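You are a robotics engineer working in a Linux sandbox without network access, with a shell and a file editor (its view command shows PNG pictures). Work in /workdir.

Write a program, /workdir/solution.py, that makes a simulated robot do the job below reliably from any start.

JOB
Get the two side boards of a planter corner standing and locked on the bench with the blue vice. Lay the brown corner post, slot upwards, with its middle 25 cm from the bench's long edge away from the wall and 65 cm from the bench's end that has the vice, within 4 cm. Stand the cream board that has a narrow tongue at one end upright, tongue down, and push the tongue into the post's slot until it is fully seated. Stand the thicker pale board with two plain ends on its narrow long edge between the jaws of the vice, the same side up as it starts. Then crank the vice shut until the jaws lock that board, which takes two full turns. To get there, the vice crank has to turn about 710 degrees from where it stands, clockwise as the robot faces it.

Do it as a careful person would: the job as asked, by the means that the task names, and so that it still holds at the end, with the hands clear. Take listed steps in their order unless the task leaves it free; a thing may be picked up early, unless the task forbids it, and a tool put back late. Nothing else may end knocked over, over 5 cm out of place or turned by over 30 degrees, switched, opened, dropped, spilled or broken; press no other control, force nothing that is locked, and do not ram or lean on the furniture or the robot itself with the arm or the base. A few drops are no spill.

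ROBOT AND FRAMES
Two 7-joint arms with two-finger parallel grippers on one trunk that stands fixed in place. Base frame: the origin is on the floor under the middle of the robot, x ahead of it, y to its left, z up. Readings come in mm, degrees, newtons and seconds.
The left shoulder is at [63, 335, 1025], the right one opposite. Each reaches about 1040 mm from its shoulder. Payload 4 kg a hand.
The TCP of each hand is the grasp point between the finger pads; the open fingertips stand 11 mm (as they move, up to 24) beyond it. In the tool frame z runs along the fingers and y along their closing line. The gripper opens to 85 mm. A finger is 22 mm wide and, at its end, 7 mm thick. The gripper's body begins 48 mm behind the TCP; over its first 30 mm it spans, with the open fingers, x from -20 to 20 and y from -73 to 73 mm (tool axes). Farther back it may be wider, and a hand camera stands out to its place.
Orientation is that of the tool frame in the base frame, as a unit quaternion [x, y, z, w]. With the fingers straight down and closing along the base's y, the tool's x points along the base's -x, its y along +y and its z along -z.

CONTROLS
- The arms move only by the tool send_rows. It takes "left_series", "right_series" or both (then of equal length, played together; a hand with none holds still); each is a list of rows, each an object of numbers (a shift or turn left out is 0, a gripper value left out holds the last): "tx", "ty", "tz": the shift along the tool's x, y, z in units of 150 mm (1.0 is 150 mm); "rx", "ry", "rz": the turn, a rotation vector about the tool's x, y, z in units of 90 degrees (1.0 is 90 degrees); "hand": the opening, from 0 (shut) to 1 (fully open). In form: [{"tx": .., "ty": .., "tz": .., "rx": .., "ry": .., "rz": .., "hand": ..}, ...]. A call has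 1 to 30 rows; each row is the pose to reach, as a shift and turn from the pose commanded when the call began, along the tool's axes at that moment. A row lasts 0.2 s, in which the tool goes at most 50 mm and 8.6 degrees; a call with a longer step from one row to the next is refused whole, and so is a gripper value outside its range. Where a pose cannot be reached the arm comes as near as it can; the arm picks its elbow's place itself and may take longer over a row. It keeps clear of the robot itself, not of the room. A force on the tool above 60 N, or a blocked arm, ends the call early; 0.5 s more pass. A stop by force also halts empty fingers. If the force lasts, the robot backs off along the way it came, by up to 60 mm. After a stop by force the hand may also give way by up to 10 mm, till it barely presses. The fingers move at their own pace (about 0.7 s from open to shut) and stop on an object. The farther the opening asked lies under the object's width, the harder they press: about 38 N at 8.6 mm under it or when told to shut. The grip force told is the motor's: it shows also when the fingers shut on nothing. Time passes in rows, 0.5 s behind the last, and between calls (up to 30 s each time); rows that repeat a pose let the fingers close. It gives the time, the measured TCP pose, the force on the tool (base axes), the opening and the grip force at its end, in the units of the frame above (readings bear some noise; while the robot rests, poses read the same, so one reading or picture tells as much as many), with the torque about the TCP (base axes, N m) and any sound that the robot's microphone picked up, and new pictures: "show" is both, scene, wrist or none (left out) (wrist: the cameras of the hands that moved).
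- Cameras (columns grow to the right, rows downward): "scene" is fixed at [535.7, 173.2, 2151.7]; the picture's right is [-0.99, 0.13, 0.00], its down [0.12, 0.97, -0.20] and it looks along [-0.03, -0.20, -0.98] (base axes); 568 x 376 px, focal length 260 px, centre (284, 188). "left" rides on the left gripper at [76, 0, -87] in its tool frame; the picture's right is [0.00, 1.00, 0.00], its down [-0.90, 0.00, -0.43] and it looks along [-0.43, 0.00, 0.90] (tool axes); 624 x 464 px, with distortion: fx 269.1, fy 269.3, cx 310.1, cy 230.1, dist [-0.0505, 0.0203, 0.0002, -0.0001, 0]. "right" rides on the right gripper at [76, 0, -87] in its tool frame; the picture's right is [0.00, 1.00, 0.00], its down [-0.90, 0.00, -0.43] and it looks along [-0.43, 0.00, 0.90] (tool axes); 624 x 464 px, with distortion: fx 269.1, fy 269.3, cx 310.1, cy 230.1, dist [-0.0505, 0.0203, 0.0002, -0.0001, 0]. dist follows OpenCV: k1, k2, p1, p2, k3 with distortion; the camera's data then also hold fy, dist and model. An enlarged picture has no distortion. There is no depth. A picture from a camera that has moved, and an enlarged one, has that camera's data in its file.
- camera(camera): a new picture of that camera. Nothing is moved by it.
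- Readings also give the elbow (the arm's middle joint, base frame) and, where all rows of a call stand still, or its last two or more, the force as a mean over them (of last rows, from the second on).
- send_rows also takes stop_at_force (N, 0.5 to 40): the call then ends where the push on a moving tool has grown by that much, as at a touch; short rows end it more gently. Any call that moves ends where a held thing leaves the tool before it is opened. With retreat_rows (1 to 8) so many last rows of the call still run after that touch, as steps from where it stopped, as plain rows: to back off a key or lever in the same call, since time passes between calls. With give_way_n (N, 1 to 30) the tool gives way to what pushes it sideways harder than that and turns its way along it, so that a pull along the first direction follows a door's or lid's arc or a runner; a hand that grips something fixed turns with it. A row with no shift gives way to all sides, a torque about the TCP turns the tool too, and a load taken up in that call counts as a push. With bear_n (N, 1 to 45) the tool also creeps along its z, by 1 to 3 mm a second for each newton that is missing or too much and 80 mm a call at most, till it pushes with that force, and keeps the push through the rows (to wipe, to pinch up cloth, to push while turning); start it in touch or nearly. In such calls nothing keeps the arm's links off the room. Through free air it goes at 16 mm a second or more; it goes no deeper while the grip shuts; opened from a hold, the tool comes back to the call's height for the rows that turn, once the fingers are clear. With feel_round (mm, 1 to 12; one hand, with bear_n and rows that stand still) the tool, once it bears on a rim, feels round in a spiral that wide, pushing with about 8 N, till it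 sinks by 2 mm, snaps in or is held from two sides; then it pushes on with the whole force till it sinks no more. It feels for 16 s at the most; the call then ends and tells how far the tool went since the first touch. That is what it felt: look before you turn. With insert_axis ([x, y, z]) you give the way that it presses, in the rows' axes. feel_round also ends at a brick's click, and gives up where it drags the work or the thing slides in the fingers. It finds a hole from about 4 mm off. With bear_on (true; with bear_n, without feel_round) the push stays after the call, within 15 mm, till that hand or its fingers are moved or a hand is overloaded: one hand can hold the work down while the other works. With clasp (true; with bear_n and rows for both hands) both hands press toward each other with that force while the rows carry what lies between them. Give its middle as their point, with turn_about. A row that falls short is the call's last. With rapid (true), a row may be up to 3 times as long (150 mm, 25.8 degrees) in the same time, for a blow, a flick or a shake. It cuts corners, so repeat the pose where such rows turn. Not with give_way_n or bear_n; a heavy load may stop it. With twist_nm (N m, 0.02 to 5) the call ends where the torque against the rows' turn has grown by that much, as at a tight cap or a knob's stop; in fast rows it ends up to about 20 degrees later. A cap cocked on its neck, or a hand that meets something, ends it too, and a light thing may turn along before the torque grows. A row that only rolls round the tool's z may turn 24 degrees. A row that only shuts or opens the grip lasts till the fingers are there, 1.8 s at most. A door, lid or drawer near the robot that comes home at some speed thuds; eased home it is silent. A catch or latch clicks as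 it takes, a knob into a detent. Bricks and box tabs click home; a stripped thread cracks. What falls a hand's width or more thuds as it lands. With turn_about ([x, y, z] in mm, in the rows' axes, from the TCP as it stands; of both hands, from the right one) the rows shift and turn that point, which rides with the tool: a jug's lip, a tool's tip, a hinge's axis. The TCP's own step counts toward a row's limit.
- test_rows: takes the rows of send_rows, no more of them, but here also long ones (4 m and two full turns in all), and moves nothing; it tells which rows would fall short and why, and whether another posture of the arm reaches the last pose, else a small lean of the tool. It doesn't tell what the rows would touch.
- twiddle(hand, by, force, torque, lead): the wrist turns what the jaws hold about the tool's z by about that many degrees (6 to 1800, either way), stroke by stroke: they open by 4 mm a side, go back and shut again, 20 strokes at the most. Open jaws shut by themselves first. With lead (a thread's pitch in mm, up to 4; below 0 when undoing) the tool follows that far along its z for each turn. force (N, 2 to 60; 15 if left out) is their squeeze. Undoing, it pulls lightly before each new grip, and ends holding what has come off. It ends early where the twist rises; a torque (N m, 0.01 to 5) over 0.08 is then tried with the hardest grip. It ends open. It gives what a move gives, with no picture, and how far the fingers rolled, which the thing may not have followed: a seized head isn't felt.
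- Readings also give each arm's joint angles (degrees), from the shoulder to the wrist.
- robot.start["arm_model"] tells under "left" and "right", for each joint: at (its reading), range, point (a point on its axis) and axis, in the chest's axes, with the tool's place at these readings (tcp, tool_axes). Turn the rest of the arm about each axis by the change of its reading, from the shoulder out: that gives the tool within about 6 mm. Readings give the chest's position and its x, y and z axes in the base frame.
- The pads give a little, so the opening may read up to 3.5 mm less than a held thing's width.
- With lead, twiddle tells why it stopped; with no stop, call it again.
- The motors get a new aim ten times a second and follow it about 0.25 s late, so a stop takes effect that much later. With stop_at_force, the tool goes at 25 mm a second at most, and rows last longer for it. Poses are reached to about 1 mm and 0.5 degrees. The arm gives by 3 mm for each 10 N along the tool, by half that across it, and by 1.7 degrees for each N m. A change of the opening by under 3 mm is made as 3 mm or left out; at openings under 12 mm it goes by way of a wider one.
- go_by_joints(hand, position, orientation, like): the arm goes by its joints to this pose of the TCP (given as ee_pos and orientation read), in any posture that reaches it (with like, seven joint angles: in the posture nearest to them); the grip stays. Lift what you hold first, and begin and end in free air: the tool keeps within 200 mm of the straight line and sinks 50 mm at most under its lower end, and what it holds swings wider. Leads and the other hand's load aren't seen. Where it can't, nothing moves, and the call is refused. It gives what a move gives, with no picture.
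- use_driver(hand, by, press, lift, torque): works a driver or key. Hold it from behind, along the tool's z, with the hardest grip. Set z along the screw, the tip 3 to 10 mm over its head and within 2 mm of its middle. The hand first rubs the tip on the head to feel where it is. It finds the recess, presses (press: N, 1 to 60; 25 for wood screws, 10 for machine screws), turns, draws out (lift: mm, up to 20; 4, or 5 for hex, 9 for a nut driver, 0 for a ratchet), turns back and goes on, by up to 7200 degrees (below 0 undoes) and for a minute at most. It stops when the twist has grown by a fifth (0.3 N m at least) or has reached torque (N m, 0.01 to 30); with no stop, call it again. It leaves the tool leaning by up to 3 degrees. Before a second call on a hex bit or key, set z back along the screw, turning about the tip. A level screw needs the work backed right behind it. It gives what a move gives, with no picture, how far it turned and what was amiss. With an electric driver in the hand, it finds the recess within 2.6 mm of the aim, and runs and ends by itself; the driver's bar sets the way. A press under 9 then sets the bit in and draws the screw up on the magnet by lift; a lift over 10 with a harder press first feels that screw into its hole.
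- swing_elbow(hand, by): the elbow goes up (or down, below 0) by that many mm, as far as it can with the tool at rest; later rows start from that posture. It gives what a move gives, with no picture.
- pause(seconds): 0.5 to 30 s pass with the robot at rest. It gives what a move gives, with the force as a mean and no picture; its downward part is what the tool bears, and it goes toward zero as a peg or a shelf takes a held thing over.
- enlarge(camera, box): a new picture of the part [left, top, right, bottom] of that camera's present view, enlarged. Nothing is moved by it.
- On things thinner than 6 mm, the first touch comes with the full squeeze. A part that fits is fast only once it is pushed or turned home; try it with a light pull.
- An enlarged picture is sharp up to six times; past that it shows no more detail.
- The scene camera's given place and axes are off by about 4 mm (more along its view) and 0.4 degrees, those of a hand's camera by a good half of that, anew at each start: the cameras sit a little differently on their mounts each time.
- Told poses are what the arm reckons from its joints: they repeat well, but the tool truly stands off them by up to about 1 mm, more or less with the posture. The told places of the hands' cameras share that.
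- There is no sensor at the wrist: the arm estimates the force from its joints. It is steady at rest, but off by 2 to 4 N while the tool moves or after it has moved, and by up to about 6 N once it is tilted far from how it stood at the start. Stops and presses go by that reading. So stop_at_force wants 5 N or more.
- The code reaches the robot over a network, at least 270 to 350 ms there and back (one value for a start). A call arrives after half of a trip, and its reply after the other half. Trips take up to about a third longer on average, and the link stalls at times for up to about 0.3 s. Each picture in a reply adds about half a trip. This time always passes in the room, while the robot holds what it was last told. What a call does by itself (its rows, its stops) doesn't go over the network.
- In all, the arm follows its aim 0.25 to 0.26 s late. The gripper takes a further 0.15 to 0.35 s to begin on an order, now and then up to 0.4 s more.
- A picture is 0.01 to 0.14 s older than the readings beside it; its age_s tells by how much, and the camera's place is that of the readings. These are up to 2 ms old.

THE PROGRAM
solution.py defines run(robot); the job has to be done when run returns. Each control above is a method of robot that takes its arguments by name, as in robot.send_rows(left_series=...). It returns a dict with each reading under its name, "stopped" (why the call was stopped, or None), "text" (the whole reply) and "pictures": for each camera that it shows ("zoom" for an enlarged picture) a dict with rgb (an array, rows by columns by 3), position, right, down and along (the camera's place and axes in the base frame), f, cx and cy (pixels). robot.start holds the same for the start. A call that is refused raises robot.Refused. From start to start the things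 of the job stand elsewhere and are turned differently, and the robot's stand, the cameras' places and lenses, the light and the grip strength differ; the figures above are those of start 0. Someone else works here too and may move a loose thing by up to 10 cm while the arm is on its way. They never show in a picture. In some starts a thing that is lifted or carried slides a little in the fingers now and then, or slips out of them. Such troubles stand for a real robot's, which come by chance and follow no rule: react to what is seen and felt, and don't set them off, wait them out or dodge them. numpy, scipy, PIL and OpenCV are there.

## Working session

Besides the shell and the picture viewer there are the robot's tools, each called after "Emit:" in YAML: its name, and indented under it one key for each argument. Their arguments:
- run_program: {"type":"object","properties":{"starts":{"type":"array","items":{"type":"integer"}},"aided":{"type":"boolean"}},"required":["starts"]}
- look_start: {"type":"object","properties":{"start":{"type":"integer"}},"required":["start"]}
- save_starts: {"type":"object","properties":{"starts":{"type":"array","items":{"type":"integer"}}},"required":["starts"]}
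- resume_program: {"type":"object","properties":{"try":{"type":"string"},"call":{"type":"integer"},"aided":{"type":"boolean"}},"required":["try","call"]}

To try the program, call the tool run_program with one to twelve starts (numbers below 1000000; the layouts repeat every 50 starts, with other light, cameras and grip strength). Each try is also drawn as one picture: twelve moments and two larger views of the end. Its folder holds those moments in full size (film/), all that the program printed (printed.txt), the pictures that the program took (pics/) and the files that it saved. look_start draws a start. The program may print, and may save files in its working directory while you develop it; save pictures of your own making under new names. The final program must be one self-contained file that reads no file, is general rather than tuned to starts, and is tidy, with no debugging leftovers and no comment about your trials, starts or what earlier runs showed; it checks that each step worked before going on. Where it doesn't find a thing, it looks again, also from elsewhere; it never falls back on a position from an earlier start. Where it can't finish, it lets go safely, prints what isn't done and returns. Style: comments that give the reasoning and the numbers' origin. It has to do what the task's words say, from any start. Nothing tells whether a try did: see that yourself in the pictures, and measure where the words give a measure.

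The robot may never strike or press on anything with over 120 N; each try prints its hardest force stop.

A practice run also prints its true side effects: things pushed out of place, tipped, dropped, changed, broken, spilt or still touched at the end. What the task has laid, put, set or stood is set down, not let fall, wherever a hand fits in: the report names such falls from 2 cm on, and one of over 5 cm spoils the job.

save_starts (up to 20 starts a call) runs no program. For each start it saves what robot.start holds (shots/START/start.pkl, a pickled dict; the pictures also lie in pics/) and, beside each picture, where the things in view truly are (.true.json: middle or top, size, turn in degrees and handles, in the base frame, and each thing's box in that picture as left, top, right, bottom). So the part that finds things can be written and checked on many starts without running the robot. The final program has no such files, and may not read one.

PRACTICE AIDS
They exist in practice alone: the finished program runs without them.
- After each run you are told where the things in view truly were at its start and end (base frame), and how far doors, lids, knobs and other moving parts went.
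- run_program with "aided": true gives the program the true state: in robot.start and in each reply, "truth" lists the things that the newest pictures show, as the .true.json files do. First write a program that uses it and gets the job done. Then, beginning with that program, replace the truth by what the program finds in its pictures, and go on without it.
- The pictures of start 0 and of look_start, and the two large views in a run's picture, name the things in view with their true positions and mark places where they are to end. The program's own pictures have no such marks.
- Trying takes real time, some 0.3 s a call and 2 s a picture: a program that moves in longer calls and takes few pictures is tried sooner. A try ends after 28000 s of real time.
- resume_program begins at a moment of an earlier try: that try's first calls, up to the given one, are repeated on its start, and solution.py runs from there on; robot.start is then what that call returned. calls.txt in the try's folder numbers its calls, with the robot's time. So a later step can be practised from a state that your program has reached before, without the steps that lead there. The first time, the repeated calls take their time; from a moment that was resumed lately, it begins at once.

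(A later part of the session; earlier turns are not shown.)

```bash
cd /workdir; cat src/p4*.py src/p5*.py
```

```text
# ---------------------------------------------------------------------------- the world

class Clutter:
    """Whatever else stands on the bench: the space that no view has shown to be empty."""

    CELL = 10.0
    LEVELS = np.arange(0, 270, 10.0)

    def __init__(self, bench):
        self.grid = Grid(bench, -100, BENCH_DEPTH + 150, -100, 1600, self.CELL)
        self.on_top = within(self.grid.x, self.grid.y, (0, BENCH_DEPTH, 0, BENCH_LENGTH), -15)
        self.bench = bench
        self.empty = np.zeros((*self.grid.x.shape, len(self.LEVELS)), bool)
        self.sheet = np.zeros_like(self.on_top)
        self.solid = self.field = None

    def carve(self, view, known):
        """Mark as empty what lies between the camera and bare wood, or a known thing."""
        colour, seen = view.from_above(self.grid, 0)
        off = colour - bench_colour(view, self.bench, known)
        points = self.grid.points.reshape(-1, 3)
        # The yellow sheet lies flat. Nothing else of its colour holds a 150 mm square.
        yellow = seen & (off[..., 2] > 0.25)
        sheet = ndimage.binary_propagation(ndimage.binary_opening(yellow, np.ones((15, 15))), mask=yellow)
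        self.sheet |= sheet
        explained = ndimage.binary_dilation(sheet, iterations=2) | ~self.on_top
        for shape, pose in known:
            explained |= shape.hides(pose, view.eye, points, 10).reshape(seen.shape)
        # Grey things differ from the wood by 0.08 in hue and black ones by 1 in light. A shaded
        # side differs by half as much, which counts only next to a clear difference. Knots and
        # spots of paint are under 30 mm wide.
        clear = (np.hypot(off[..., 1], off[..., 2]) > 0.045) | (off[..., 0] < -0.6)
        clear = ndimage.binary_opening(clear & seen & ~explained, np.ones((3, 3)))
        faint = (off[..., 1] + off[..., 2] < -0.02) & ~explained
        covered = ndimage.binary_dilation(clear, iterations=10, mask=faint)
        bare = seen & self.on_top & ~ndimage.binary_closing(covered, iterations=3) & ~covered
        for k, height in enumerate(self.LEVELS):
            stretch = (view.eye[2] - BENCH_Z) / max(view.eye[2] - BENCH_Z - height, 1)
            cells = self.grid.indices(view.eye + (points - view.eye) * stretch)
            self.empty[..., k] |= ndimage.map_coordinates(bare, cells, order=0).reshape(bare.shape)
        # Things stand on the bench and overhang by a plug's length at most.
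        feet = ndimage.binary_opening(~self.empty[..., 0] & self.on_top, np.ones((3, 3)))
        solid = ~self.empty & ndimage.binary_dilation(feet, iterations=4)[..., None]
        solid[self.sheet, 0] = True
        solid[self.grid.x > BENCH_DEPTH] = True     # the wall
        self.solid = np.pad(solid, ((0, 0), (0, 0), (0, 12)))
        self.field = None

    def distance(self, points):
        if self.field is None:
            self.field = (ndimage.distance_transform_edt(~self.solid) - 1) * self.CELL
        cells = [*self.grid.indices(points), (points[:, 2] - BENCH_Z) / self.CELL]
        return ndimage.map_coordinates(self.field, cells, order=1, mode="nearest")


class World:
    """Where the things are, or would be after some step, and which parts came there by a fall."""

    def __init__(self, clutter, poses, fallen=()):
        self.clutter = clutter
        self.poses = poses
        self.fallen = set(fallen)

    def __getitem__(self, shape):
        return self.poses[shape]

    def after(self, shape, pose):
        return World(self.clutter, {**self.poses, shape: pose}, self.fallen - {shape})

    def around(self, *left_out):
        """The things on the bench that can hide another, as (shape, pose)."""
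        return [(shape, pose) for shape, pose in self.poses.items()
                if shape in (VICE, *NAMES) and shape not in left_out]

    def distance(self, points, ignore=()):
        distance = self.clutter.distance(points)
        for shape, pose in self.poses.items():
            if shape not in ignore:
                distance = np.minimum(distance, shape.distance(pose, points))
        return distance

    def gaps(self, shape, poses, ignore=()):
        """The room that a shape has at each of these poses."""
        points = apply_each(np.array(poses), shape.skin)
        return self.distance(points.reshape(-1, 3), ignore).reshape(len(poses), -1).min(1)

    def gap(self, shape, poses, ignore=()):
        return self.gaps(shape, poses, ignore).min()


def on_bench(part, pose):
    """Whether a part rests on the bench with one of its faces."""
    return np.abs(pose[2, :3]).max() > 0.9999 and abs(pose[2, 3] - part.half_height(pose) - BENCH_Z) < 1


def lies_well(part, pose):
    """As at the start. The tongued board is as good on its back or on an edge."""
    return on_bench(part, pose) and (abs(pose[2, 0]) < 0.5 if part is TONGUED else pose[2, 2] > 0.5)


def laid_flat(part, pose):
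    """The part at the same place on the bench, with its length level and its z axis up."""
    yaw = heading(pose[:, 0]) if abs(pose[2, 0]) < 0.9 else heading(pose[:, 1]) - 90
    return shift(*pose[:2, 3], BENCH_Z + part.size[2] / 2) @ turn(z=yaw)


def settled(part, pose):
    """The pose made exact if it is, within the search's errors, one that rests on the bench."""
    axis = np.abs(pose[2, :3]).argmax()
    if abs(pose[2, axis]) < np.cos(np.radians(7)) or pose[2, 3] - part.size[axis] / 2 > BENCH_Z + 8:
        return pose
    righting = np.degrees(np.cross(pose[:3, axis] / pose[2, axis], (0, 0, 1)))
    exact = turn(*righting) @ pose
    exact[:3, 3] = *pose[:2, 3], BENCH_Z + part.size[axis] / 2
    return exact


# ---------------------------------------------------------------------------- the arms

# Free travel happens with the TCP this high. It may sink by 50 mm there, and the tallest thing
# is the seated board, at 225 mm over the bench.
TRAVEL_Z = BENCH_Z + 370
HAND_LENGTH = 310.0     # from the wrist to the TCP
WRIST_REACH = 730.0     # from the shoulder to the wrist, stretched
LINK_RADIUS = 55.0


class Trouble(Exception):
    """A step failed in a way that a new look and a new plan may mend."""


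def hand_pose(x, y, z, yaw, tilt):
    """Fingers down, then tilted toward yaw. The camera is on the side that yaw points to."""
    return shift(x, y, z) @ turn(z=yaw) @ turn(x=180) @ turn(y=tilt)


class Chain:
    """An arm's joints. Rows move them by the least change, which is foreseen here."""

    def __init__(self, start, side):
        model = start["arm_model"][side]
        chest = shift(*start["chest position"])
        chest[:3, :3] = np.transpose(start["chest axes"])
        tool = shift(*model["tcp"])
        tool[:3, :3] = Rotation.from_matrix(np.transpose(model["tool_axes"])).as_matrix()
        self.tool = chest @ tool
        self.zero = np.array(model["at"], float)
        self.low, self.high = np.transpose(model["range"])
        self.points = apply(chest, model["point"])
        self.axes = np.array(model["axis"]) @ chest[:3, :3].T
        self.axes /= np.linalg.norm(self.axes, axis=1)[:, None]
        self.twists = np.zeros((7, 4, 4))
        self.twists[:, :3, :3] = np.cross(np.eye(3), self.axes[:, None])
        self.twists[:, :3, 3] = np.cross(self.points, self.axes)
        self.squares = self.twists @ self.twists
        self.shoulder = np.array([*self.points[0, :2], self.points[1, 2]])
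        self.column = Shape([(-55, 55, -55, 55, -300, 400)])    # its base and upright upper arm
        self.solved = {}

    def forward(self, joints):
        """For rows of joint angles: the tool's pose, and each joint's point and axis."""
        angles = np.radians(joints - self.zero)[..., None, None]
        frames = np.eye(4) + np.sin(angles) * self.twists + (1 - np.cos(angles)) * self.squares
        for k in range(1, 7):
            frames[:, k] = frames[:, k - 1] @ frames[:, k]
        turns = frames[..., :3, :3]
        points = (turns @ self.points[..., None])[..., 0] + frames[..., :3, 3]
        return frames[:, 6] @ self.tool, points, (turns @ self.axes[..., None])[..., 0]

    def settle(self, joints, pose, rounds):
        """Damped least squares toward a pose; the joints, and whether each row got there."""
        for _ in range(rounds):
            tool, points, axes = self.forward(joints)
            rest = pose[:3, :3] @ tool[:, :3, :3].transpose(0, 2, 1)
            error = np.hstack([(place_of(pose) - tool[:, :3, 3]) / HAND_LENGTH,
                               (rest - rest.transpose(0, 2, 1))[:, [2, 0, 1], [1, 2, 0]] / 2])
            levers = (tool[:, None, :3, 3] - points) / HAND_LENGTH
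            slopes = np.concatenate([np.cross(axes, levers), axes], 2)
            normal = slopes.transpose(0, 2, 1) @ slopes + 1e-3 * np.eye(6)
            step = np.degrees(slopes @ np.linalg.solve(normal, error[..., None]))[..., 0]
            step /= np.maximum(1, np.abs(step).max(1, keepdims=True) / 25)
            joints = np.clip(joints + step, self.low, self.high)
        return joints, (np.linalg.norm(error, axis=1) < 0.02) & (np.trace(rest, axis1=1, axis2=2) > 2)

    def postures(self, pose):
        """Elbow-up postures that reach a pose, with the elbow swung more or less to a side."""
        key = pose.round(2).tobytes()
        if key not in self.solved:
            toward = self.axes[0, 2] * heading(apply(pose, (0, 0, -HAND_LENGTH)) - self.shoulder)
            seeds = [(toward - swing, 25, swing, 75, 0, 60, roll)
                     for swing in (0, -35, 35, -70, 70) for roll in (-120, 0, 120)]
            joints, reached = self.settle(np.array(seeds, float), pose, 14)
            self.solved[key] = joints[reached]
        return self.solved[key]

    def trace(self, joints, poses):
        """Follow the poses from several postures; the tracks of those that get through."""
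        tracks = np.empty((len(joints), 0, 7))
        for pose in poses:
            if not len(joints):
                break
            moved, reached = self.settle(joints, pose, 3)
            # At a limit, or where a joint has to race, the real arm leaves the foreseen way.
            reached &= (self.room(moved).min(1) > 3) & (np.abs(moved - joints).max(1) < 45)
            joints = moved[reached]
            tracks = np.concatenate([tracks[reached], joints[:, None]], 1)
        return tracks

    def room(self, joints):
        return np.minimum(joints - self.low, self.high - joints)

    def spine(self, track):
        """Points along the links from the upper arm to the hand, for each posture of a track."""
        tool, points, _ = self.forward(track)
        ends = [points[:, 1], points[:, 3], points[:, 5], tool[:, :3, 3] - 200 * tool[:, :3, 2]]
        return np.vstack([a + share * (b - a) for a, b in zip(ends, ends[1:])
                          for share in (0.4, 0.6, 0.8, 1)])

    def stretch(self, pose):
        return np.linalg.norm(apply(pose, (0, 0, -HAND_LENGTH)) - self.shoulder)

    def reaches(self, pose):
        return 260 < self.stretch(pose) < WRIST_REACH - 6 and len(self.postures(pose)) > 0

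    def in_reach(self, pose):
        """The pose, moved level as little as it takes for the elbow to be well inside its range."""
        wrist = apply(pose, (0, 0, -HAND_LENGTH)) - self.shoulder
        radius = np.hypot(*wrist[:2])
        limits = np.sqrt(np.maximum(np.square((290, WRIST_REACH - 15)) - wrist[2] ** 2, 0))
        return shift(*wrist[:2] * (np.clip(radius, *limits) / radius - 1)) @ pose

    def raised(self, pose):
        """An easy pose at travel height over this one, with the hand rolled the same way."""
        offset = pose[:2, 3] - self.shoulder[:2]
        yaw, radius = heading(offset), np.clip(np.linalg.norm(offset), 400, 580)
        roll = heading(pose[:, 1]) + 90 - yaw
        return (shift(*self.shoulder[:2]) @ turn(z=yaw) @ hand_pose(radius, 0, TRAVEL_Z, 0, 25)
                @ turn(z=-roll))


class Arm(Chain):
    """One arm of the robot, with its latest readings and its camera."""

    def __init__(self, robot, side):
        super().__init__(robot.start, side)
        self.robot, self.side = robot, side
        self.read(robot.start)
        self.ordered = self.pose
        self.mount = invert(self.pose) @ camera_pose(robot.start["pictures"][side])
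        self.errors = []

    def read(self, reply):
        def get(name):
            return reply[f"{self.side}_{name}"]

        self.pose = shift(*get("ee_pos"))
        self.pose[:3, :3] = Rotation.from_quat(get("orientation")).as_matrix()
        self.joints = np.array(get("joint angles"), float)
        self.force = np.array(get("ft_force"), float)
        self.opening = get("gripper_width")
        self.squeeze = get("gripper_force")
        self.stopped = reply.get("stopped")
        return reply

    def series(self, poses, base):
        steps = [invert(base) @ pose for pose in poses]
        return {f"{self.side}_series": [
            dict(zip(("tx", "ty", "tz", "rx", "ry", "rz"), map(float, (*place_of(step) / 150, *turn_of(step) / 90))))
            for step in steps]}

    def send(self, poses, base, **options):
        """One call. The robot counts its rows from the pose last ordered, which base stands for."""
        self.read(self.robot.send_rows(**self.series(poses, base), **options))
        self.ordered = self.pose if self.stopped else self.ordered @ invert(base) @ poses[-1]

    def relax(self):
        """The arm is soft, about 1.2 N a mm: take the order back to where the hand really is."""
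        if np.greater(apart(self.ordered, self.pose), (2, 1)).any():
            self.send(line(self.ordered, self.pose)[:30], self.ordered)
        self.ordered = self.pose

    def go(self, *waypoints, step=30.0, **options):
        """Move through the waypoints in straight lines; False if the hand did not get through."""
        poses = through([self.pose, *waypoints], step)
        while poses:
            batch, poses = poses[:30], poses[30:]
            self.send(batch, self.pose, **options)
            if not self.stopped and np.greater(apart(self.pose, batch[-1]), (8, 3)).any():
                self.relax()
                self.stopped = "it fell short"
            if self.stopped:
                return False
        return True

    def move(self, *waypoints, step=30.0):
        """Move through what should be free air."""
        if not self.go(*waypoints, step=step):
            raise Trouble(f"the {self.side} hand was stopped ({self.stopped})")

    def feel(self, *waypoints, force=10, step=5.0):
        """Move slowly; True if the hand or its load touched something on the way.

        The force reading is off by up to 4 N in motion, so a touch is 10 N.
        """
        return not self.go(*waypoints, step=step, stop_at_force=force)

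    def can_follow(self, waypoints):
        """The robot's own verdict, which knows its body better than the chain does."""
        poses = through([self.pose, *waypoints], 100.0, 25.0)[:30]
        reply = self.robot.test_rows(**self.series(poses, self.pose))
        return not reply.get(f"{self.side} hand would fall short")

    def set_fingers(self, opening):
        self.read(self.robot.send_rows(**{f"{self.side}_series": [{"hand": min(1.0, opening / OPEN)}]}))

    def rise(self):
        if self.pose[2, 3] < TRAVEL_Z - 10 and not self.go(self.raised(self.pose)):
            raise Trouble(f"the {self.side} hand met something on its way up")

    def travel(self, pose, posture=None):
        """Go by the joints to a raised pose. A long swing is made in stages that keep high."""
        self.rise()
        posture = self.postures(pose)[0] if posture is None else posture
        if np.abs(posture - self.joints).max() < 3:
            return
        for stages in (1, 2, 4):
            try:
                for joints in np.linspace(self.joints, posture, stages + 1)[1:]:
                    aim = self.forward(joints[None])[0][0]
                    aim[2, 3] = max(aim[2, 3], TRAVEL_Z)
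                    self.read(self.robot.go_by_joints(
                        hand=self.side, position=place_of(aim).tolist(), like=joints.tolist(),
                        orientation=Rotation.from_matrix(aim[:3, :3]).as_quat().tolist()))
                    self.ordered = self.pose
                break
            except self.robot.Refused:
                continue
        if apart(self.pose, pose)[0] > 10:
            raise Trouble(f"the {self.side} arm found no way to its next place")

    def look(self):
        """A new picture, and the tool's pose at its moment.

        The camera sits some 2 mm and 0.3 degrees off its told place, and the post leaves only
        2.5 mm on either side, so every sight of the open fingertips is used to correct that.
        """
        picture = self.robot.camera(camera=self.side)["pictures"][self.side]
        told = camera_pose(picture)
        self.pose = told @ invert(self.mount)
        if self.opening > OPEN - 1:
            fit = fit_edges(View(picture), FINGERTIPS, self.pose, (7, 7, 7, 0, 0, 1.5), pivot=told)
            if fit.support > 0.7:
                error = invert(told) @ self.pose @ invert(fit.pose) @ told
                self.errors.append([*place_of(error), *turn_of(error)])
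        error = np.median(self.errors or [np.zeros(6)], 0)
        hand = [(PALM, self.pose), (fingers(round(min(self.opening, OPEN))), self.pose)]
        return View(picture, shift(*error[:3]) @ turn(*error[3:]), hand)

    def viewpoint(self, target, aside=0.0, back=60.0):
        """A raised pose from which the camera looks at a point of the bench."""
        toward = target[:2] - self.shoulder[:2]
        yaw = heading(toward) + aside
        radius = np.clip(np.linalg.norm(toward) - back, 320, 620)
        x, y = self.shoulder[:2] + radius * np.array([np.cos(np.radians(yaw)), np.sin(np.radians(yaw))])
        # The camera looks 25 degrees below the fingers, from about 110 mm over the TCP.
        beyond = np.linalg.norm(toward) - radius - 30
        tilt = 25 + np.degrees(np.arctan2(beyond, TRAVEL_Z + 110 - BENCH_Z))
        return hand_pose(x, y, TRAVEL_Z, yaw - aside, tilt)
```

```bash
cd /workdir; cat src/p6*.py
```

```text
# ---------------------------------------------------------------------------- planning
# Costs rank the ways of doing a step: 1 is one clear drawback, such as a joint near its limit
# or a hand that passes close to something. What can't be done costs infinitely much.

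POST_GOAL = (250.0, 650.0)      # from the bench's front edge and from its vice end
HOVER = 110.0                   # from here the camera shows most of a part, at 0.7 mm a pixel
DETOUR = 4.0                    # the cost of having to shift a part before it can be taken
RUN_UP = 235.0                  # from the vice's middle to where the plain board is 20 mm clear of it
TONGUE_LENGTH = TONGUE_TIP - SHOULDER
# How high over its place a part arrives, by what it is put on.
HEADROOM = {BENCH: 30.0, POST: TONGUE_LENGTH + 25, VICE: 25.0}


def room_cost(gap, least):
    return shortfall(gap, 25) if gap >= least else np.inf


def best_posture(arm, world, waypoints, postures=None):
    """The cost of following the waypoints, and the posture to begin in."""
    poses = through(waypoints, 50.0, 15.0)
    tracks = arm.trace(arm.postures(waypoints[0]) if postures is None else postures, [waypoints[0], *poses])
    if not len(tracks):
        return np.inf, None
    # Drawbacks: limits, an elbow swung far out, and a straight wrist, whose rolls may flip.
    costs = (shortfall(arm.room(tracks).min(1), 20).sum(1) + np.abs(tracks[..., 2]).max(1) / 120
             + shortfall(np.abs(tracks[..., 5]).min(1), 20))
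    for k in np.argsort(costs)[:4]:
        if world.distance(arm.spine(tracks[k]), [arm.column]).min() > LINK_RADIUS + 10:
            return costs[k], tracks[k, 0]
    return np.inf, None


@dataclass
class Grip:
    """A way to hold a part across its width. The poses are the tool's, in the part's frame."""
    entry: np.ndarray   # where the fingers shut
    drawn: np.ndarray   # where they then go, to tip the part square to the pads if it is not
    tool: np.ndarray    # while the part is held
    width: float        # between the pads when they first touch
    drags: bool         # too poor a hold to lift the part, which has to stay on the bench
    cost: float

    @property
    def opening(self):
        return min(OPEN, round(self.width) + 18)


def from_above(tool):
    """Whether a hand comes at least 15 degrees from above, and leans less than 55 to a side."""
    return tool[2, 2] < -0.25 and abs(tool[2, 1]) < 0.82


@dataclass
class Transfer:
    """A way to bring a part to a goal, where it rests on base."""
    arm: Chain
    part: Shape
    grip: Grip
    goal: np.ndarray
    base: Shape
    cost: float = 0.0
    posture: np.ndarray = None
    carry: list = None      # the tool's poses from the part's place to just over its goal

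    def over(self, height):
        """The tool's pose with the part that high over its goal."""
        return shift(z=height) @ self.goal @ self.grip.tool

    def height(self):
        return self.arm.pose[2, 3] - self.over(0)[2, 3]

    def held(self):
        """The part's pose, going by the hand's."""
        return self.arm.pose @ invert(self.grip.tool)

    def approach(self, world):
        grasp = world[self.part] @ self.grip.entry
        return [self.arm.raised(grasp @ shift(z=-HOVER)), grasp @ shift(z=-HOVER), grasp]

    def departure(self):
        leave = self.over(0) @ shift(z=-HOVER)
        return [self.over(0), leave, self.arm.raised(leave)]

    def clear(self, world, poses):
        """Whether the loaded hand has room at each pose. A dragged part may keep what it has."""
        part, grip = self.part, self.grip
        ignore = [part, BENCH] if grip.drags else [part]
        least = 8 if self.base is VICE else 12      # the open jaws leave 10 mm on either side
        if grip.drags:
            least = min(least, world.gap(part, [world[part]], ignore) - 1)
        return ((world.gaps(part, poses @ invert(grip.tool), ignore) > least)
                & (world.gaps(HAND, poses, [part]) > 10)
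                & (world.gaps(fingers(grip.opening), poses, [part, BENCH]) > 8))

    def lowest_carry(self, world, waypoints):
        """Raise each pose on the way just enough to clear things: a part that slips falls little."""
        way = np.array([waypoints[0], *through(waypoints, 25.0)])
        if self.grip.drags:
            return list(way) if self.clear(world, way).all() else None

        def at_heights(poses, heights):
            return np.array([self.arm.in_reach(shift(z=height - pose[2, 3]) @ pose)
                             for pose, height in zip(poses, heights)])

        parts = way @ invert(self.grip.tool)
        heights = way[:, 2, 3] - parts[:, 2, 3] + self.part.half_height(parts) + BENCH_Z + HEADROOM[BENCH]
        heights[0] = max(heights[0], way[0, 2, 3] + 20)
        heights[-1] = max(heights[-1], self.over(HEADROOM[self.base])[2, 3])
        blocked = np.arange(len(way))
        for rise in (0, 20, 20, 20, 25, 25, 30, 40, 50):
            heights[blocked] += rise
            blocked = blocked[~self.clear(world, at_heights(way[blocked], heights[blocked]))]
            if not len(blocked):
                break
        # Each height holds for its neighbours too, and the way to it is a ramp.
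        steps = np.abs(np.subtract.outer(*2 * [np.arange(len(way))]))
        way = at_heights(way, (heights - 30 * np.maximum(steps - 1, 0)).max(1))
        return [*way, self.over(way[-1, 2, 3] - self.over(0)[2, 3])] if self.clear(world, way).all() else None

    def check(self, world, posture=None):
        """Choose the way to carry the part, and a posture; return what they cost.

        With a posture given, the hand already hovers over the part.
        """
        done, claws = world.after(self.part, self.goal), fingers(self.grip.opening)
        approach, departure = self.approach(world), self.departure()

        def follow(carry):
            if posture is None:
                return best_posture(self.arm, done, approach + carry + departure)
            return best_posture(self.arm, done, approach[1:] + carry + departure, posture[None])

        drawn, release = world[self.part] @ self.grip.drawn, self.over(0)
        if follow([drawn, self.over(HEADROOM[self.base] * (not self.grip.drags))])[0] == np.inf:
            return np.inf
        for state, waypoints in ((world, approach), (done, departure[::-1])):
            way = through(waypoints)[:-1]
            if state.gap(HAND, way) < 5 or state.gap(claws, way, [self.part, self.base]) < 3:
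                return np.inf
        routes = [([drawn, release], self.base is VICE)]
        if self.base is VICE:
            # Coming in along the gap, a board stays low, and right side up if it slips. The hand
            # waits two rows before the gap, or it would cut the corner.
            beside = shift(*RUN_UP * world[VICE][:3, 1]) @ release
            routes.insert(0, ([drawn, beside, beside, beside, release], 0))
        best = np.inf
        for waypoints, cost in routes:
            if cost + 0.3 < best and (carry := self.lowest_carry(world, waypoints)):
                arm_cost, chosen = follow([drawn, *carry[:-1:2], carry[-1]])
                cost += arm_cost + (max(pose[2, 3] for pose in carry) - self.over(HEADROOM[self.base])[2, 3]) / 100
                if cost < best:
                    best, self.carry, self.posture = cost, carry, chosen
        return best


def square_hold(size, tilt, offset, depth):
    """The tool's pose with the fingertips' lowest corner that deep, the pads' middle at the offset."""
    tip, sine, cosine = fingertip(size[1]), np.sin(np.radians(tilt)), np.cos(np.radians(tilt))
    z = size[2] / 2 - depth + tip * cosine + 11 * abs(sine)
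    return hand_pose(offset - (tip - 10) * sine, 0, z, 0, tilt)


def square_grips(part, base, roll):
    """The grips that come at one of the part's four long faces."""
    _, width, height = size = part.size[[0, 2, 1]] if roll % 180 else part.size
    if base is POST:
        # Tilted toward the tongue, the hand ends up tilted the other way once the board stands,
        # with the camera below, where it sees tongue and slot. The mass centre is at -10.
        spots, tilts, depths = [(0, -10), (0, -45), (0, -75)], (25, 35, 45, 55), (24, 18)
    elif base is VICE:
        # The board stands 11 mm above the jaws; only the thin last 7 mm of a finger fit beside it.
        spots, tilts, depths = [(0, 0), (180, 0)], (0, 15, -15, 30, -30, 45), (18,)
    else:
        spots = [(side, offset) for side, end in ((0, part.low[0, 0]), (180, -part.high[0, 0]))
                 for offset in (0, end + 15, end + 30, end / 2)]
        tilts, depths = (0, 15, -15, 30, -30, 45, 60, 70), (min(34, height - 6), 20)
    for (side, offset), tilt in itertools.product(spots, tilts):
        for depth in depths:
            tool = turn(x=roll) @ turn(z=side) @ square_hold(size, tilt, offset, depth)
            x, _, z = apply(invert(tool), (TONGUE_TIP + 20, 0, 0)) - CAMERA_PLACE
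            if part.distance(invert(tool), HAND.skin).min() < 5 or (base is POST and x > 0.23 * z):
                continue    # the palm would touch, or the slot would lie beyond the picture's rim
            # Only the light tongued board stays level when it is lifted off its middle.
            drags = base is BENCH and abs(offset) > 50 * (part is TONGUED)
            cost = abs(tilt - 35 * (base is POST)) / 60 + abs(offset) / 100 + shortfall(depth, 34) + drags
            yield Grip(tool, tool, tool, width, drags, cost)
            break


def leaning_grips(part):
    """For a board that lies crosswise and too far off, the hand leans over it from the side.

    The far pad takes the far top edge and the near fingertip the near face. Drawn toward the
    robot, the board then rolls on its near bottom edge until it lies flat between the pads.
    """
    length, width, height = part.size
    for side, sign, (lean, depth), tilt, offset in itertools.product(
            (0, 180), (1, -1), ((15, 20), (25, 20), (35, 20), (45, 15)), (0, 25), (0, 30 - length / 2)):
        far = sign * width / 2
        held = square_hold(part.size, tilt, offset, depth)
        span = (width + (depth - 4) * np.sin(np.radians(lean))) / np.cos(np.radians(lean))
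        # The far pad keeps its place on the edge while the fingers shut, and grow 4 mm longer.
        opened = shift(y=-sign * (span - width) / 2) @ held
        entry, drawn = (turn(z=side) @ edge @ turn(x=sign * lean) @ invert(edge) @ tool for edge, tool in
                        ((shift(0, far, height / 2), opened), (shift(0, -far, -height / 2), held)))
        cost = 2.5 + lean / 15 + 2 * shortfall(depth, 20) + tilt / 60 + abs(offset) / 100 + (offset != 0)
        yield Grip(entry, drawn, turn(z=side) @ held, span, offset != 0, cost)


@functools.lru_cache(maxsize=None)
def grips(part, base):
    """The ways to hold a part that is to be put on base."""
    rolls = (0,) if base is VICE else (0, 90, 180, 270)
    found = [grip for roll in rolls for grip in square_grips(part, base, roll)]
    return found + list(leaning_grips(part) if (part, base) == (PLAIN, BENCH) else ())


def hand_room(world, grip, tool, *touched):
    """What it costs that other things are near the hand while it is round a part."""
    return (room_cost(world.gap(HAND, [tool], touched[:1]), 8)
            + room_cost(world.gap(fingers(grip.opening), [tool], touched), 3))


def holds_in_reach(world, arms, part, base):
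    """The (arm, grip, cost) by which a part can be taken where it is."""
    pose = world[part]
    for arm, grip in itertools.product(arms, grips(part, base)):
        grasp = pose @ grip.entry
        needs_bench = grip.drags or grip.drawn is not grip.entry
        if from_above(grasp) and (lies_well(part, pose) or not needs_bench) and arm.reaches(grasp):
            if (room := hand_room(world, grip, grasp, part, BENCH)) < np.inf:
                yield arm, grip, grip.cost + room + shortfall(WRIST_REACH - arm.stretch(grasp), 70)


def plan_transfer(world, holds, part, goals, base, banned=(), below=np.inf):
    """The cheapest transfer to one of the goals, given as (pose, cost); None if there is none."""
    options = []
    for (arm, grip, hold_cost), (goal, cost) in itertools.product(holds, goals):
        grasp, release = world[part] @ grip.entry, goal @ grip.tool
        cost += (hold_cost + shortfall(WRIST_REACH - arm.stretch(release), 70)
                 + abs(wrap(heading(release[:, 1]) - heading(grasp[:, 1]))) / 300)
        if (from_above(release) and arm.stretch(release) < WRIST_REACH - 6
                and (not grip.drags or goal[2, :3] @ world[part][2, :3] > 0.5)
                and not any(arm is other and max(apart(grasp, a) + apart(release, b)) < 10 for other, a, b in banned)):
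            options.append(Transfer(arm, part, grip, goal, base, cost))
    best = None
    for option in sorted(options, key=lambda option: option.cost)[:100]:
        if option.cost + 0.4 >= below:
            break
        if option.arm.reaches(option.over(0)):
            option.cost += hand_room(world, option.grip, option.over(0), part, base)
            option.cost += option.check(world) if option.cost < below else 0
            if option.cost < below:
                best, below = option, option.cost
    return best


def in_slot(post, side=90):
    """The tongued board with its shoulders on the post."""
    return post @ shift(z=POST.size[2] / 2) @ turn(z=side) @ turn(y=90) @ shift(x=-SHOULDER)


def in_vice(vice, side=90):
    return vice @ shift(z=VICE_BED + PLAIN.size[2] / 2) @ turn(z=side)


def plan_tongued(world, arms, banned=()):
    goals = [(in_slot(world[POST], side), 0) for side in (90, -90)]
    return plan_transfer(world, holds_in_reach(world, arms, TONGUED, POST), TONGUED, goals, POST, banned)


def plan_plain(world, arms, banned=()):
    goals = [(in_vice(world[VICE], side), 0) for side in (90, -90)]
    return plan_transfer(world, holds_in_reach(world, arms, PLAIN, VICE), PLAIN, goals, VICE, banned)


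def slot_cost(world, arms):
    """How well any arm could work at the slot, whatever way the tongued board came there."""
    costs = []
    for arm, side, grip in itertools.product(arms, (90, -90), grips(TONGUED, POST)[:2]):
        release = in_slot(world[POST], side) @ grip.tool
        if arm.reaches(release):
            route = [shift(z=HEADROOM[POST]) @ release, release, release @ shift(z=-HOVER)]
            costs.append(best_posture(arm, world, route)[0])
    return min(costs, default=np.inf)


def plan_post(world, arms, banned=()):
    """The post's turn is free. It is chosen so that the boards can follow, if possible at once."""
    options = []
    for yaw in range(0, 180, 15):
        goal = world[BENCH] @ shift(*POST_GOAL, POST.size[2] / 2) @ turn(z=yaw)
        laid = world.after(POST, goal)
        cost = room_cost(world.gap(POST, [goal], [POST, BENCH]) - 8, 4)
        if cost < np.inf:
            options.append((cost, slot_cost(laid, arms), laid))
    best, below, holds = None, np.inf, list(holds_in_reach(world, arms, POST, BENCH))
    for cost, at_slot, laid in sorted(options, key=lambda option: option[0] + option[1]):
        goals = [(laid[POST] @ turn(z=side), cost) for side in (0, 180)]
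        if post := plan_transfer(world, holds, POST, goals, BENCH, banned, below - at_slot - 0.5):
            tongued = plan_tongued(laid, arms)
            post.cost += tongued.cost if tongued else at_slot + DETOUR
            if post.cost < below and not plan_plain(laid.after(TONGUED, in_slot(laid[POST])), arms):
                post.cost += DETOUR
            if post.cost < below:
                best, below = post, post.cost
    return best


def cost_of(plan):
    return plan.cost if plan else np.inf


def plan_aside(world, arms, part, next_plan=None, banned=(), on_end=False):
    """Bring a part to a free place, off the post's goal, from which next_plan(world) does best.

    Failing that, to any free place clearly nearer to the robot.
    """
    bench, start = world[BENCH], laid_flat(part, world[part])
    centre = apply(bench, [(*POST_GOAL, 30)])
    # How it is to rest there, against how it first lay; all stances fill the same space.
    if on_end:
        stances = [turn(z=side) @ turn(y=end) for side in (0, 180) for end in (90, -90)]
    elif part is TONGUED:
        edge = 90 * (abs(world[part][2, 1]) > abs(world[part][2, 2]) + 0.2)
        stances = [turn(x=edge), turn(x=edge + 180)]
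    else:
        stances = [turn(), turn(z=180)]
    stances = [shift(z=part.half_height(stance) - part.size[2] / 2) @ stance for stance in stances]
    holds = [(arm, grip, cost) for arm, grip, cost in holds_in_reach(world, arms, part, BENCH)
             if any(from_above(stance @ grip.tool) for stance in stances)]
    if not holds:
        return None

    def awkwardness(pose):
        """How far beyond easy reach a part lies; a hand can tilt along it, so that way is cheap.

        The tongued board is taken from behind, so its tongue should point away from the arm.
        """
        x, y, _ = apply(invert(pose), [arm.shoulder for arm in arms]).T
        far = np.maximum(0, np.hypot(np.maximum(np.abs(x) - 130, 0), y) - 600) / 80
        askew = np.maximum(0, np.abs(heading((-x, y))) - 45) / 45
        return (far + askew * (part is TONGUED)).min()

    places = []
    step = 25 if min(holds, key=lambda hold: hold[2])[1].drags else 45
    for i, j, yaw in itertools.product(range(-9, 10), range(-9, 10), range(-180, 180, 20)):
        place = shift(i * step, j * step) @ start @ turn(z=yaw)
        cost = np.hypot(i, j) * step / 400 + abs(yaw) / 300
        if (abs(yaw) <= 90 or part is TONGUED) and cost > 0.1:
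            places.append((place, cost + awkwardness(place)))
    best, below, fallback, tried = None, np.inf, None, []
    least = min(cost for *_, cost in holds) + (2 if next_plan else 1)   # what any place will add
    queue = [(cost, k, 0) for k, (_, cost) in enumerate(places)]
    heapq.heapify(queue)
    while queue and queue[0][0] + least < below and len(tried) < (25 if best else 60):
        cost, k, judged = heapq.heappop(queue)
        place = places[k][0]
        goal = place @ stances[0]
        if not judged:
            if apply(invert(bench) @ goal, part.skin)[:, :2].min() > 5:
                # The post, 155 mm to its corners, should be free to lie any way round.
                cost += 0 if part is POST else 6 * shortfall(part.distance(goal, centre)[0], 185)
                gap = world.gap(part, [goal], [part, BENCH])
                if gap > 20:
                    heapq.heappush(queue, (cost + 2 * shortfall(gap, 55), k, 1))
            continue
        if (any(np.less(apart(place, other), (2.5 * step, 15)).all() for other in tried)
                or all(arm.stretch(place @ stance @ grip.tool) > WRIST_REACH - 6
                       for (arm, grip, _), stance in itertools.product(holds, stances))):
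            continue
        tried.append(place)
        later = cost_of(next_plan(world.after(part, goal))) if next_plan else 0
        goals = [(place @ stance, cost) for stance in stances]
        if later < below:
            if plan := plan_transfer(world, holds, part, goals, BENCH, banned, below - later):
                best, below = plan, plan.cost + later
        elif not best and not fallback and awkwardness(place) < awkwardness(start) - 0.5:
            fallback = plan_transfer(world, holds, part, goals, BENCH, banned)
    return best or fallback


def in_place(world, part):
    """Whether a part has been set down where the job wants it."""
    # Between the jaws there is no room to take the plain board again, so it may stay as it fell.
    if part not in world.poses or (part in world.fallen and part is not PLAIN):
        return False
    pose = world[part]
    if part is POST:
        # The job allows 40 mm; the bench's edges are known to within 10.
        return lies_well(POST, pose) and np.hypot(*(invert(world[BENCH]) @ pose)[:2, 3] - POST_GOAL) < 25
    if part is TONGUED:
        return in_place(world, POST) and any(np.less(apart(pose, in_slot(world[POST], side)), (5, 5)).all()
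                                             for side in (90, -90))
    across, along, up = (invert(world[VICE]) @ pose)[:3, 3] - (0, 0, VICE_BED + PLAIN.size[2] / 2)
    return abs(across) < 15 and abs(along) < 40 and abs(up) < 5 and pose[2, 2] > 0.99


def plan_next(world, arms, banned=()):
    """The next transfer in the job's order, or one that makes way for it; None if there is none."""
    def aside(part, next_plan=None, state=world):
        return plan_aside(state, arms, part, next_plan, banned)

    def post(state):
        return plan_post(state, arms, banned)

    def tongued(state):
        return plan_tongued(state, arms, banned)

    def plain(state):
        return plan_plain(state, arms, banned)

    def plain_later(state):
        return plain(state.after(TONGUED, in_slot(state[POST])))

    def plain_alone(state):
        return plain(state.after(POST, shift(z=-1000)))

    def set_free(part, *neighbours):
        """Shift whatever leaves the fingers no room at a part."""
        for other in neighbours:
            if (other.distance(world[other], apply(world[part], part.skin)).min() < 100
                    and (plan := aside(other, lambda state: aside(part, None, state)))):
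                return plan
        return None

    def put_right(part, next_plan):
        """A hand can't roll a part by a quarter turn without meeting the bench. So if need be
        the part is stood on end, to be taken anew from there."""
        return (aside(part, next_plan) or aside(part)
                or plan_aside(world, arms, part, lambda state: aside(part, None, state), banned, on_end=True))

    def toward_post():
        # A board far off has to be dragged nearer, which is easiest before the post lies there.
        if not in_place(world, PLAIN) and not plain_alone(world) and (plan := aside(PLAIN, plain_alone)):
            return plan
        if plan := post(world):
            laid = world.after(POST, plan.goal)
            return plan if tongued(laid) or aside(TONGUED, tongued, laid) else aside(TONGUED) or plan
        centre = apply(world[BENCH], [(*POST_GOAL, 30)])
        for part, next_plan in ((PLAIN, plain_alone), (TONGUED, None)):
            if part.distance(world[part], centre)[0] < 170 and (plan := aside(part, next_plan)):
                return plan
        return aside(POST, post) or set_free(POST, TONGUED, PLAIN)

    def toward_tongued():
        if not in_place(world, PLAIN) and not plain_later(world) and (plan := aside(PLAIN, plain_later)):
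            return plan
        if plan := tongued(world) or aside(TONGUED, tongued):
            return plan
        if (plan := post(world)) and tongued(world.after(POST, plan.goal)):
            return plan
        return set_free(TONGUED, POST, PLAIN)

    # A part that has fallen askew is first laid as it should lie.
    for part, next_plan in ((TONGUED, tongued if in_place(world, POST) else None), (PLAIN, plain_alone), (POST, None)):
        if not lies_well(part, world[part]) and not in_place(world, part) and (plan := put_right(part, next_plan)):
            return plan
    if not in_place(world, POST):
        return toward_post()
    if not in_place(world, TONGUED):
        return toward_tongued()
    return plain(world) or aside(PLAIN, plain)


@dataclass
class Cranking:
    """A way to hold the crank's handle. The handle spins on its pin, so the hand keeps its turn."""
    arm: Chain
    tool: np.ndarray    # the tool's pose in the handle's frame
    cost: float
    posture: np.ndarray = None

    def at(self, world, angle):
        return handle_pose(world[VICE], angle) @ self.tool


def plan_cranking(world, arms, first, last, banned=()):
    options = []
    for roll, lean, side in itertools.product(range(-80, 81, 20), (10, 25, 40, 55), (0, 180)):
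        # The hand leans back from the vice, or its body would meet the hub at the circle's bottom.
        tool = turn(x=roll) @ hand_pose(-5, 0, 0, 0, lean) @ turn(z=side)
        circle = [handle_pose(world[VICE], angle) @ tool for angle in range(0, 360, 20)]
        cost = (room_cost(world.gap(HAND, circle), 10) + room_cost(world.gap(fingers(OPEN), circle), 5)
                + abs(lean - 25) / 40 + abs(roll) / 120 + side / 400)
        options += [Cranking(arm, tool, cost) for arm in arms
                    if not any(arm is other.arm and np.allclose(tool, other.tool) for other in banned)]
    best, below = None, np.inf
    for option in sorted(options, key=lambda option: option.cost):
        if option.cost + 0.3 >= below:
            break
        circle = [option.at(world, angle) for angle in np.arange(first, last + 30, 20)]
        hover, leave = (option.at(world, angle) @ shift(z=-HOVER) for angle in (first, last))
        route = [option.arm.raised(hover), hover, *circle, leave, option.arm.raised(leave)]
        cost, option.posture = best_posture(option.arm, world, route)
        if option.cost + cost < below and world.gap(HAND, through(route[:3]) + through(route[-3:])) > 10:
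            best, below = option, option.cost + cost
    return best
```

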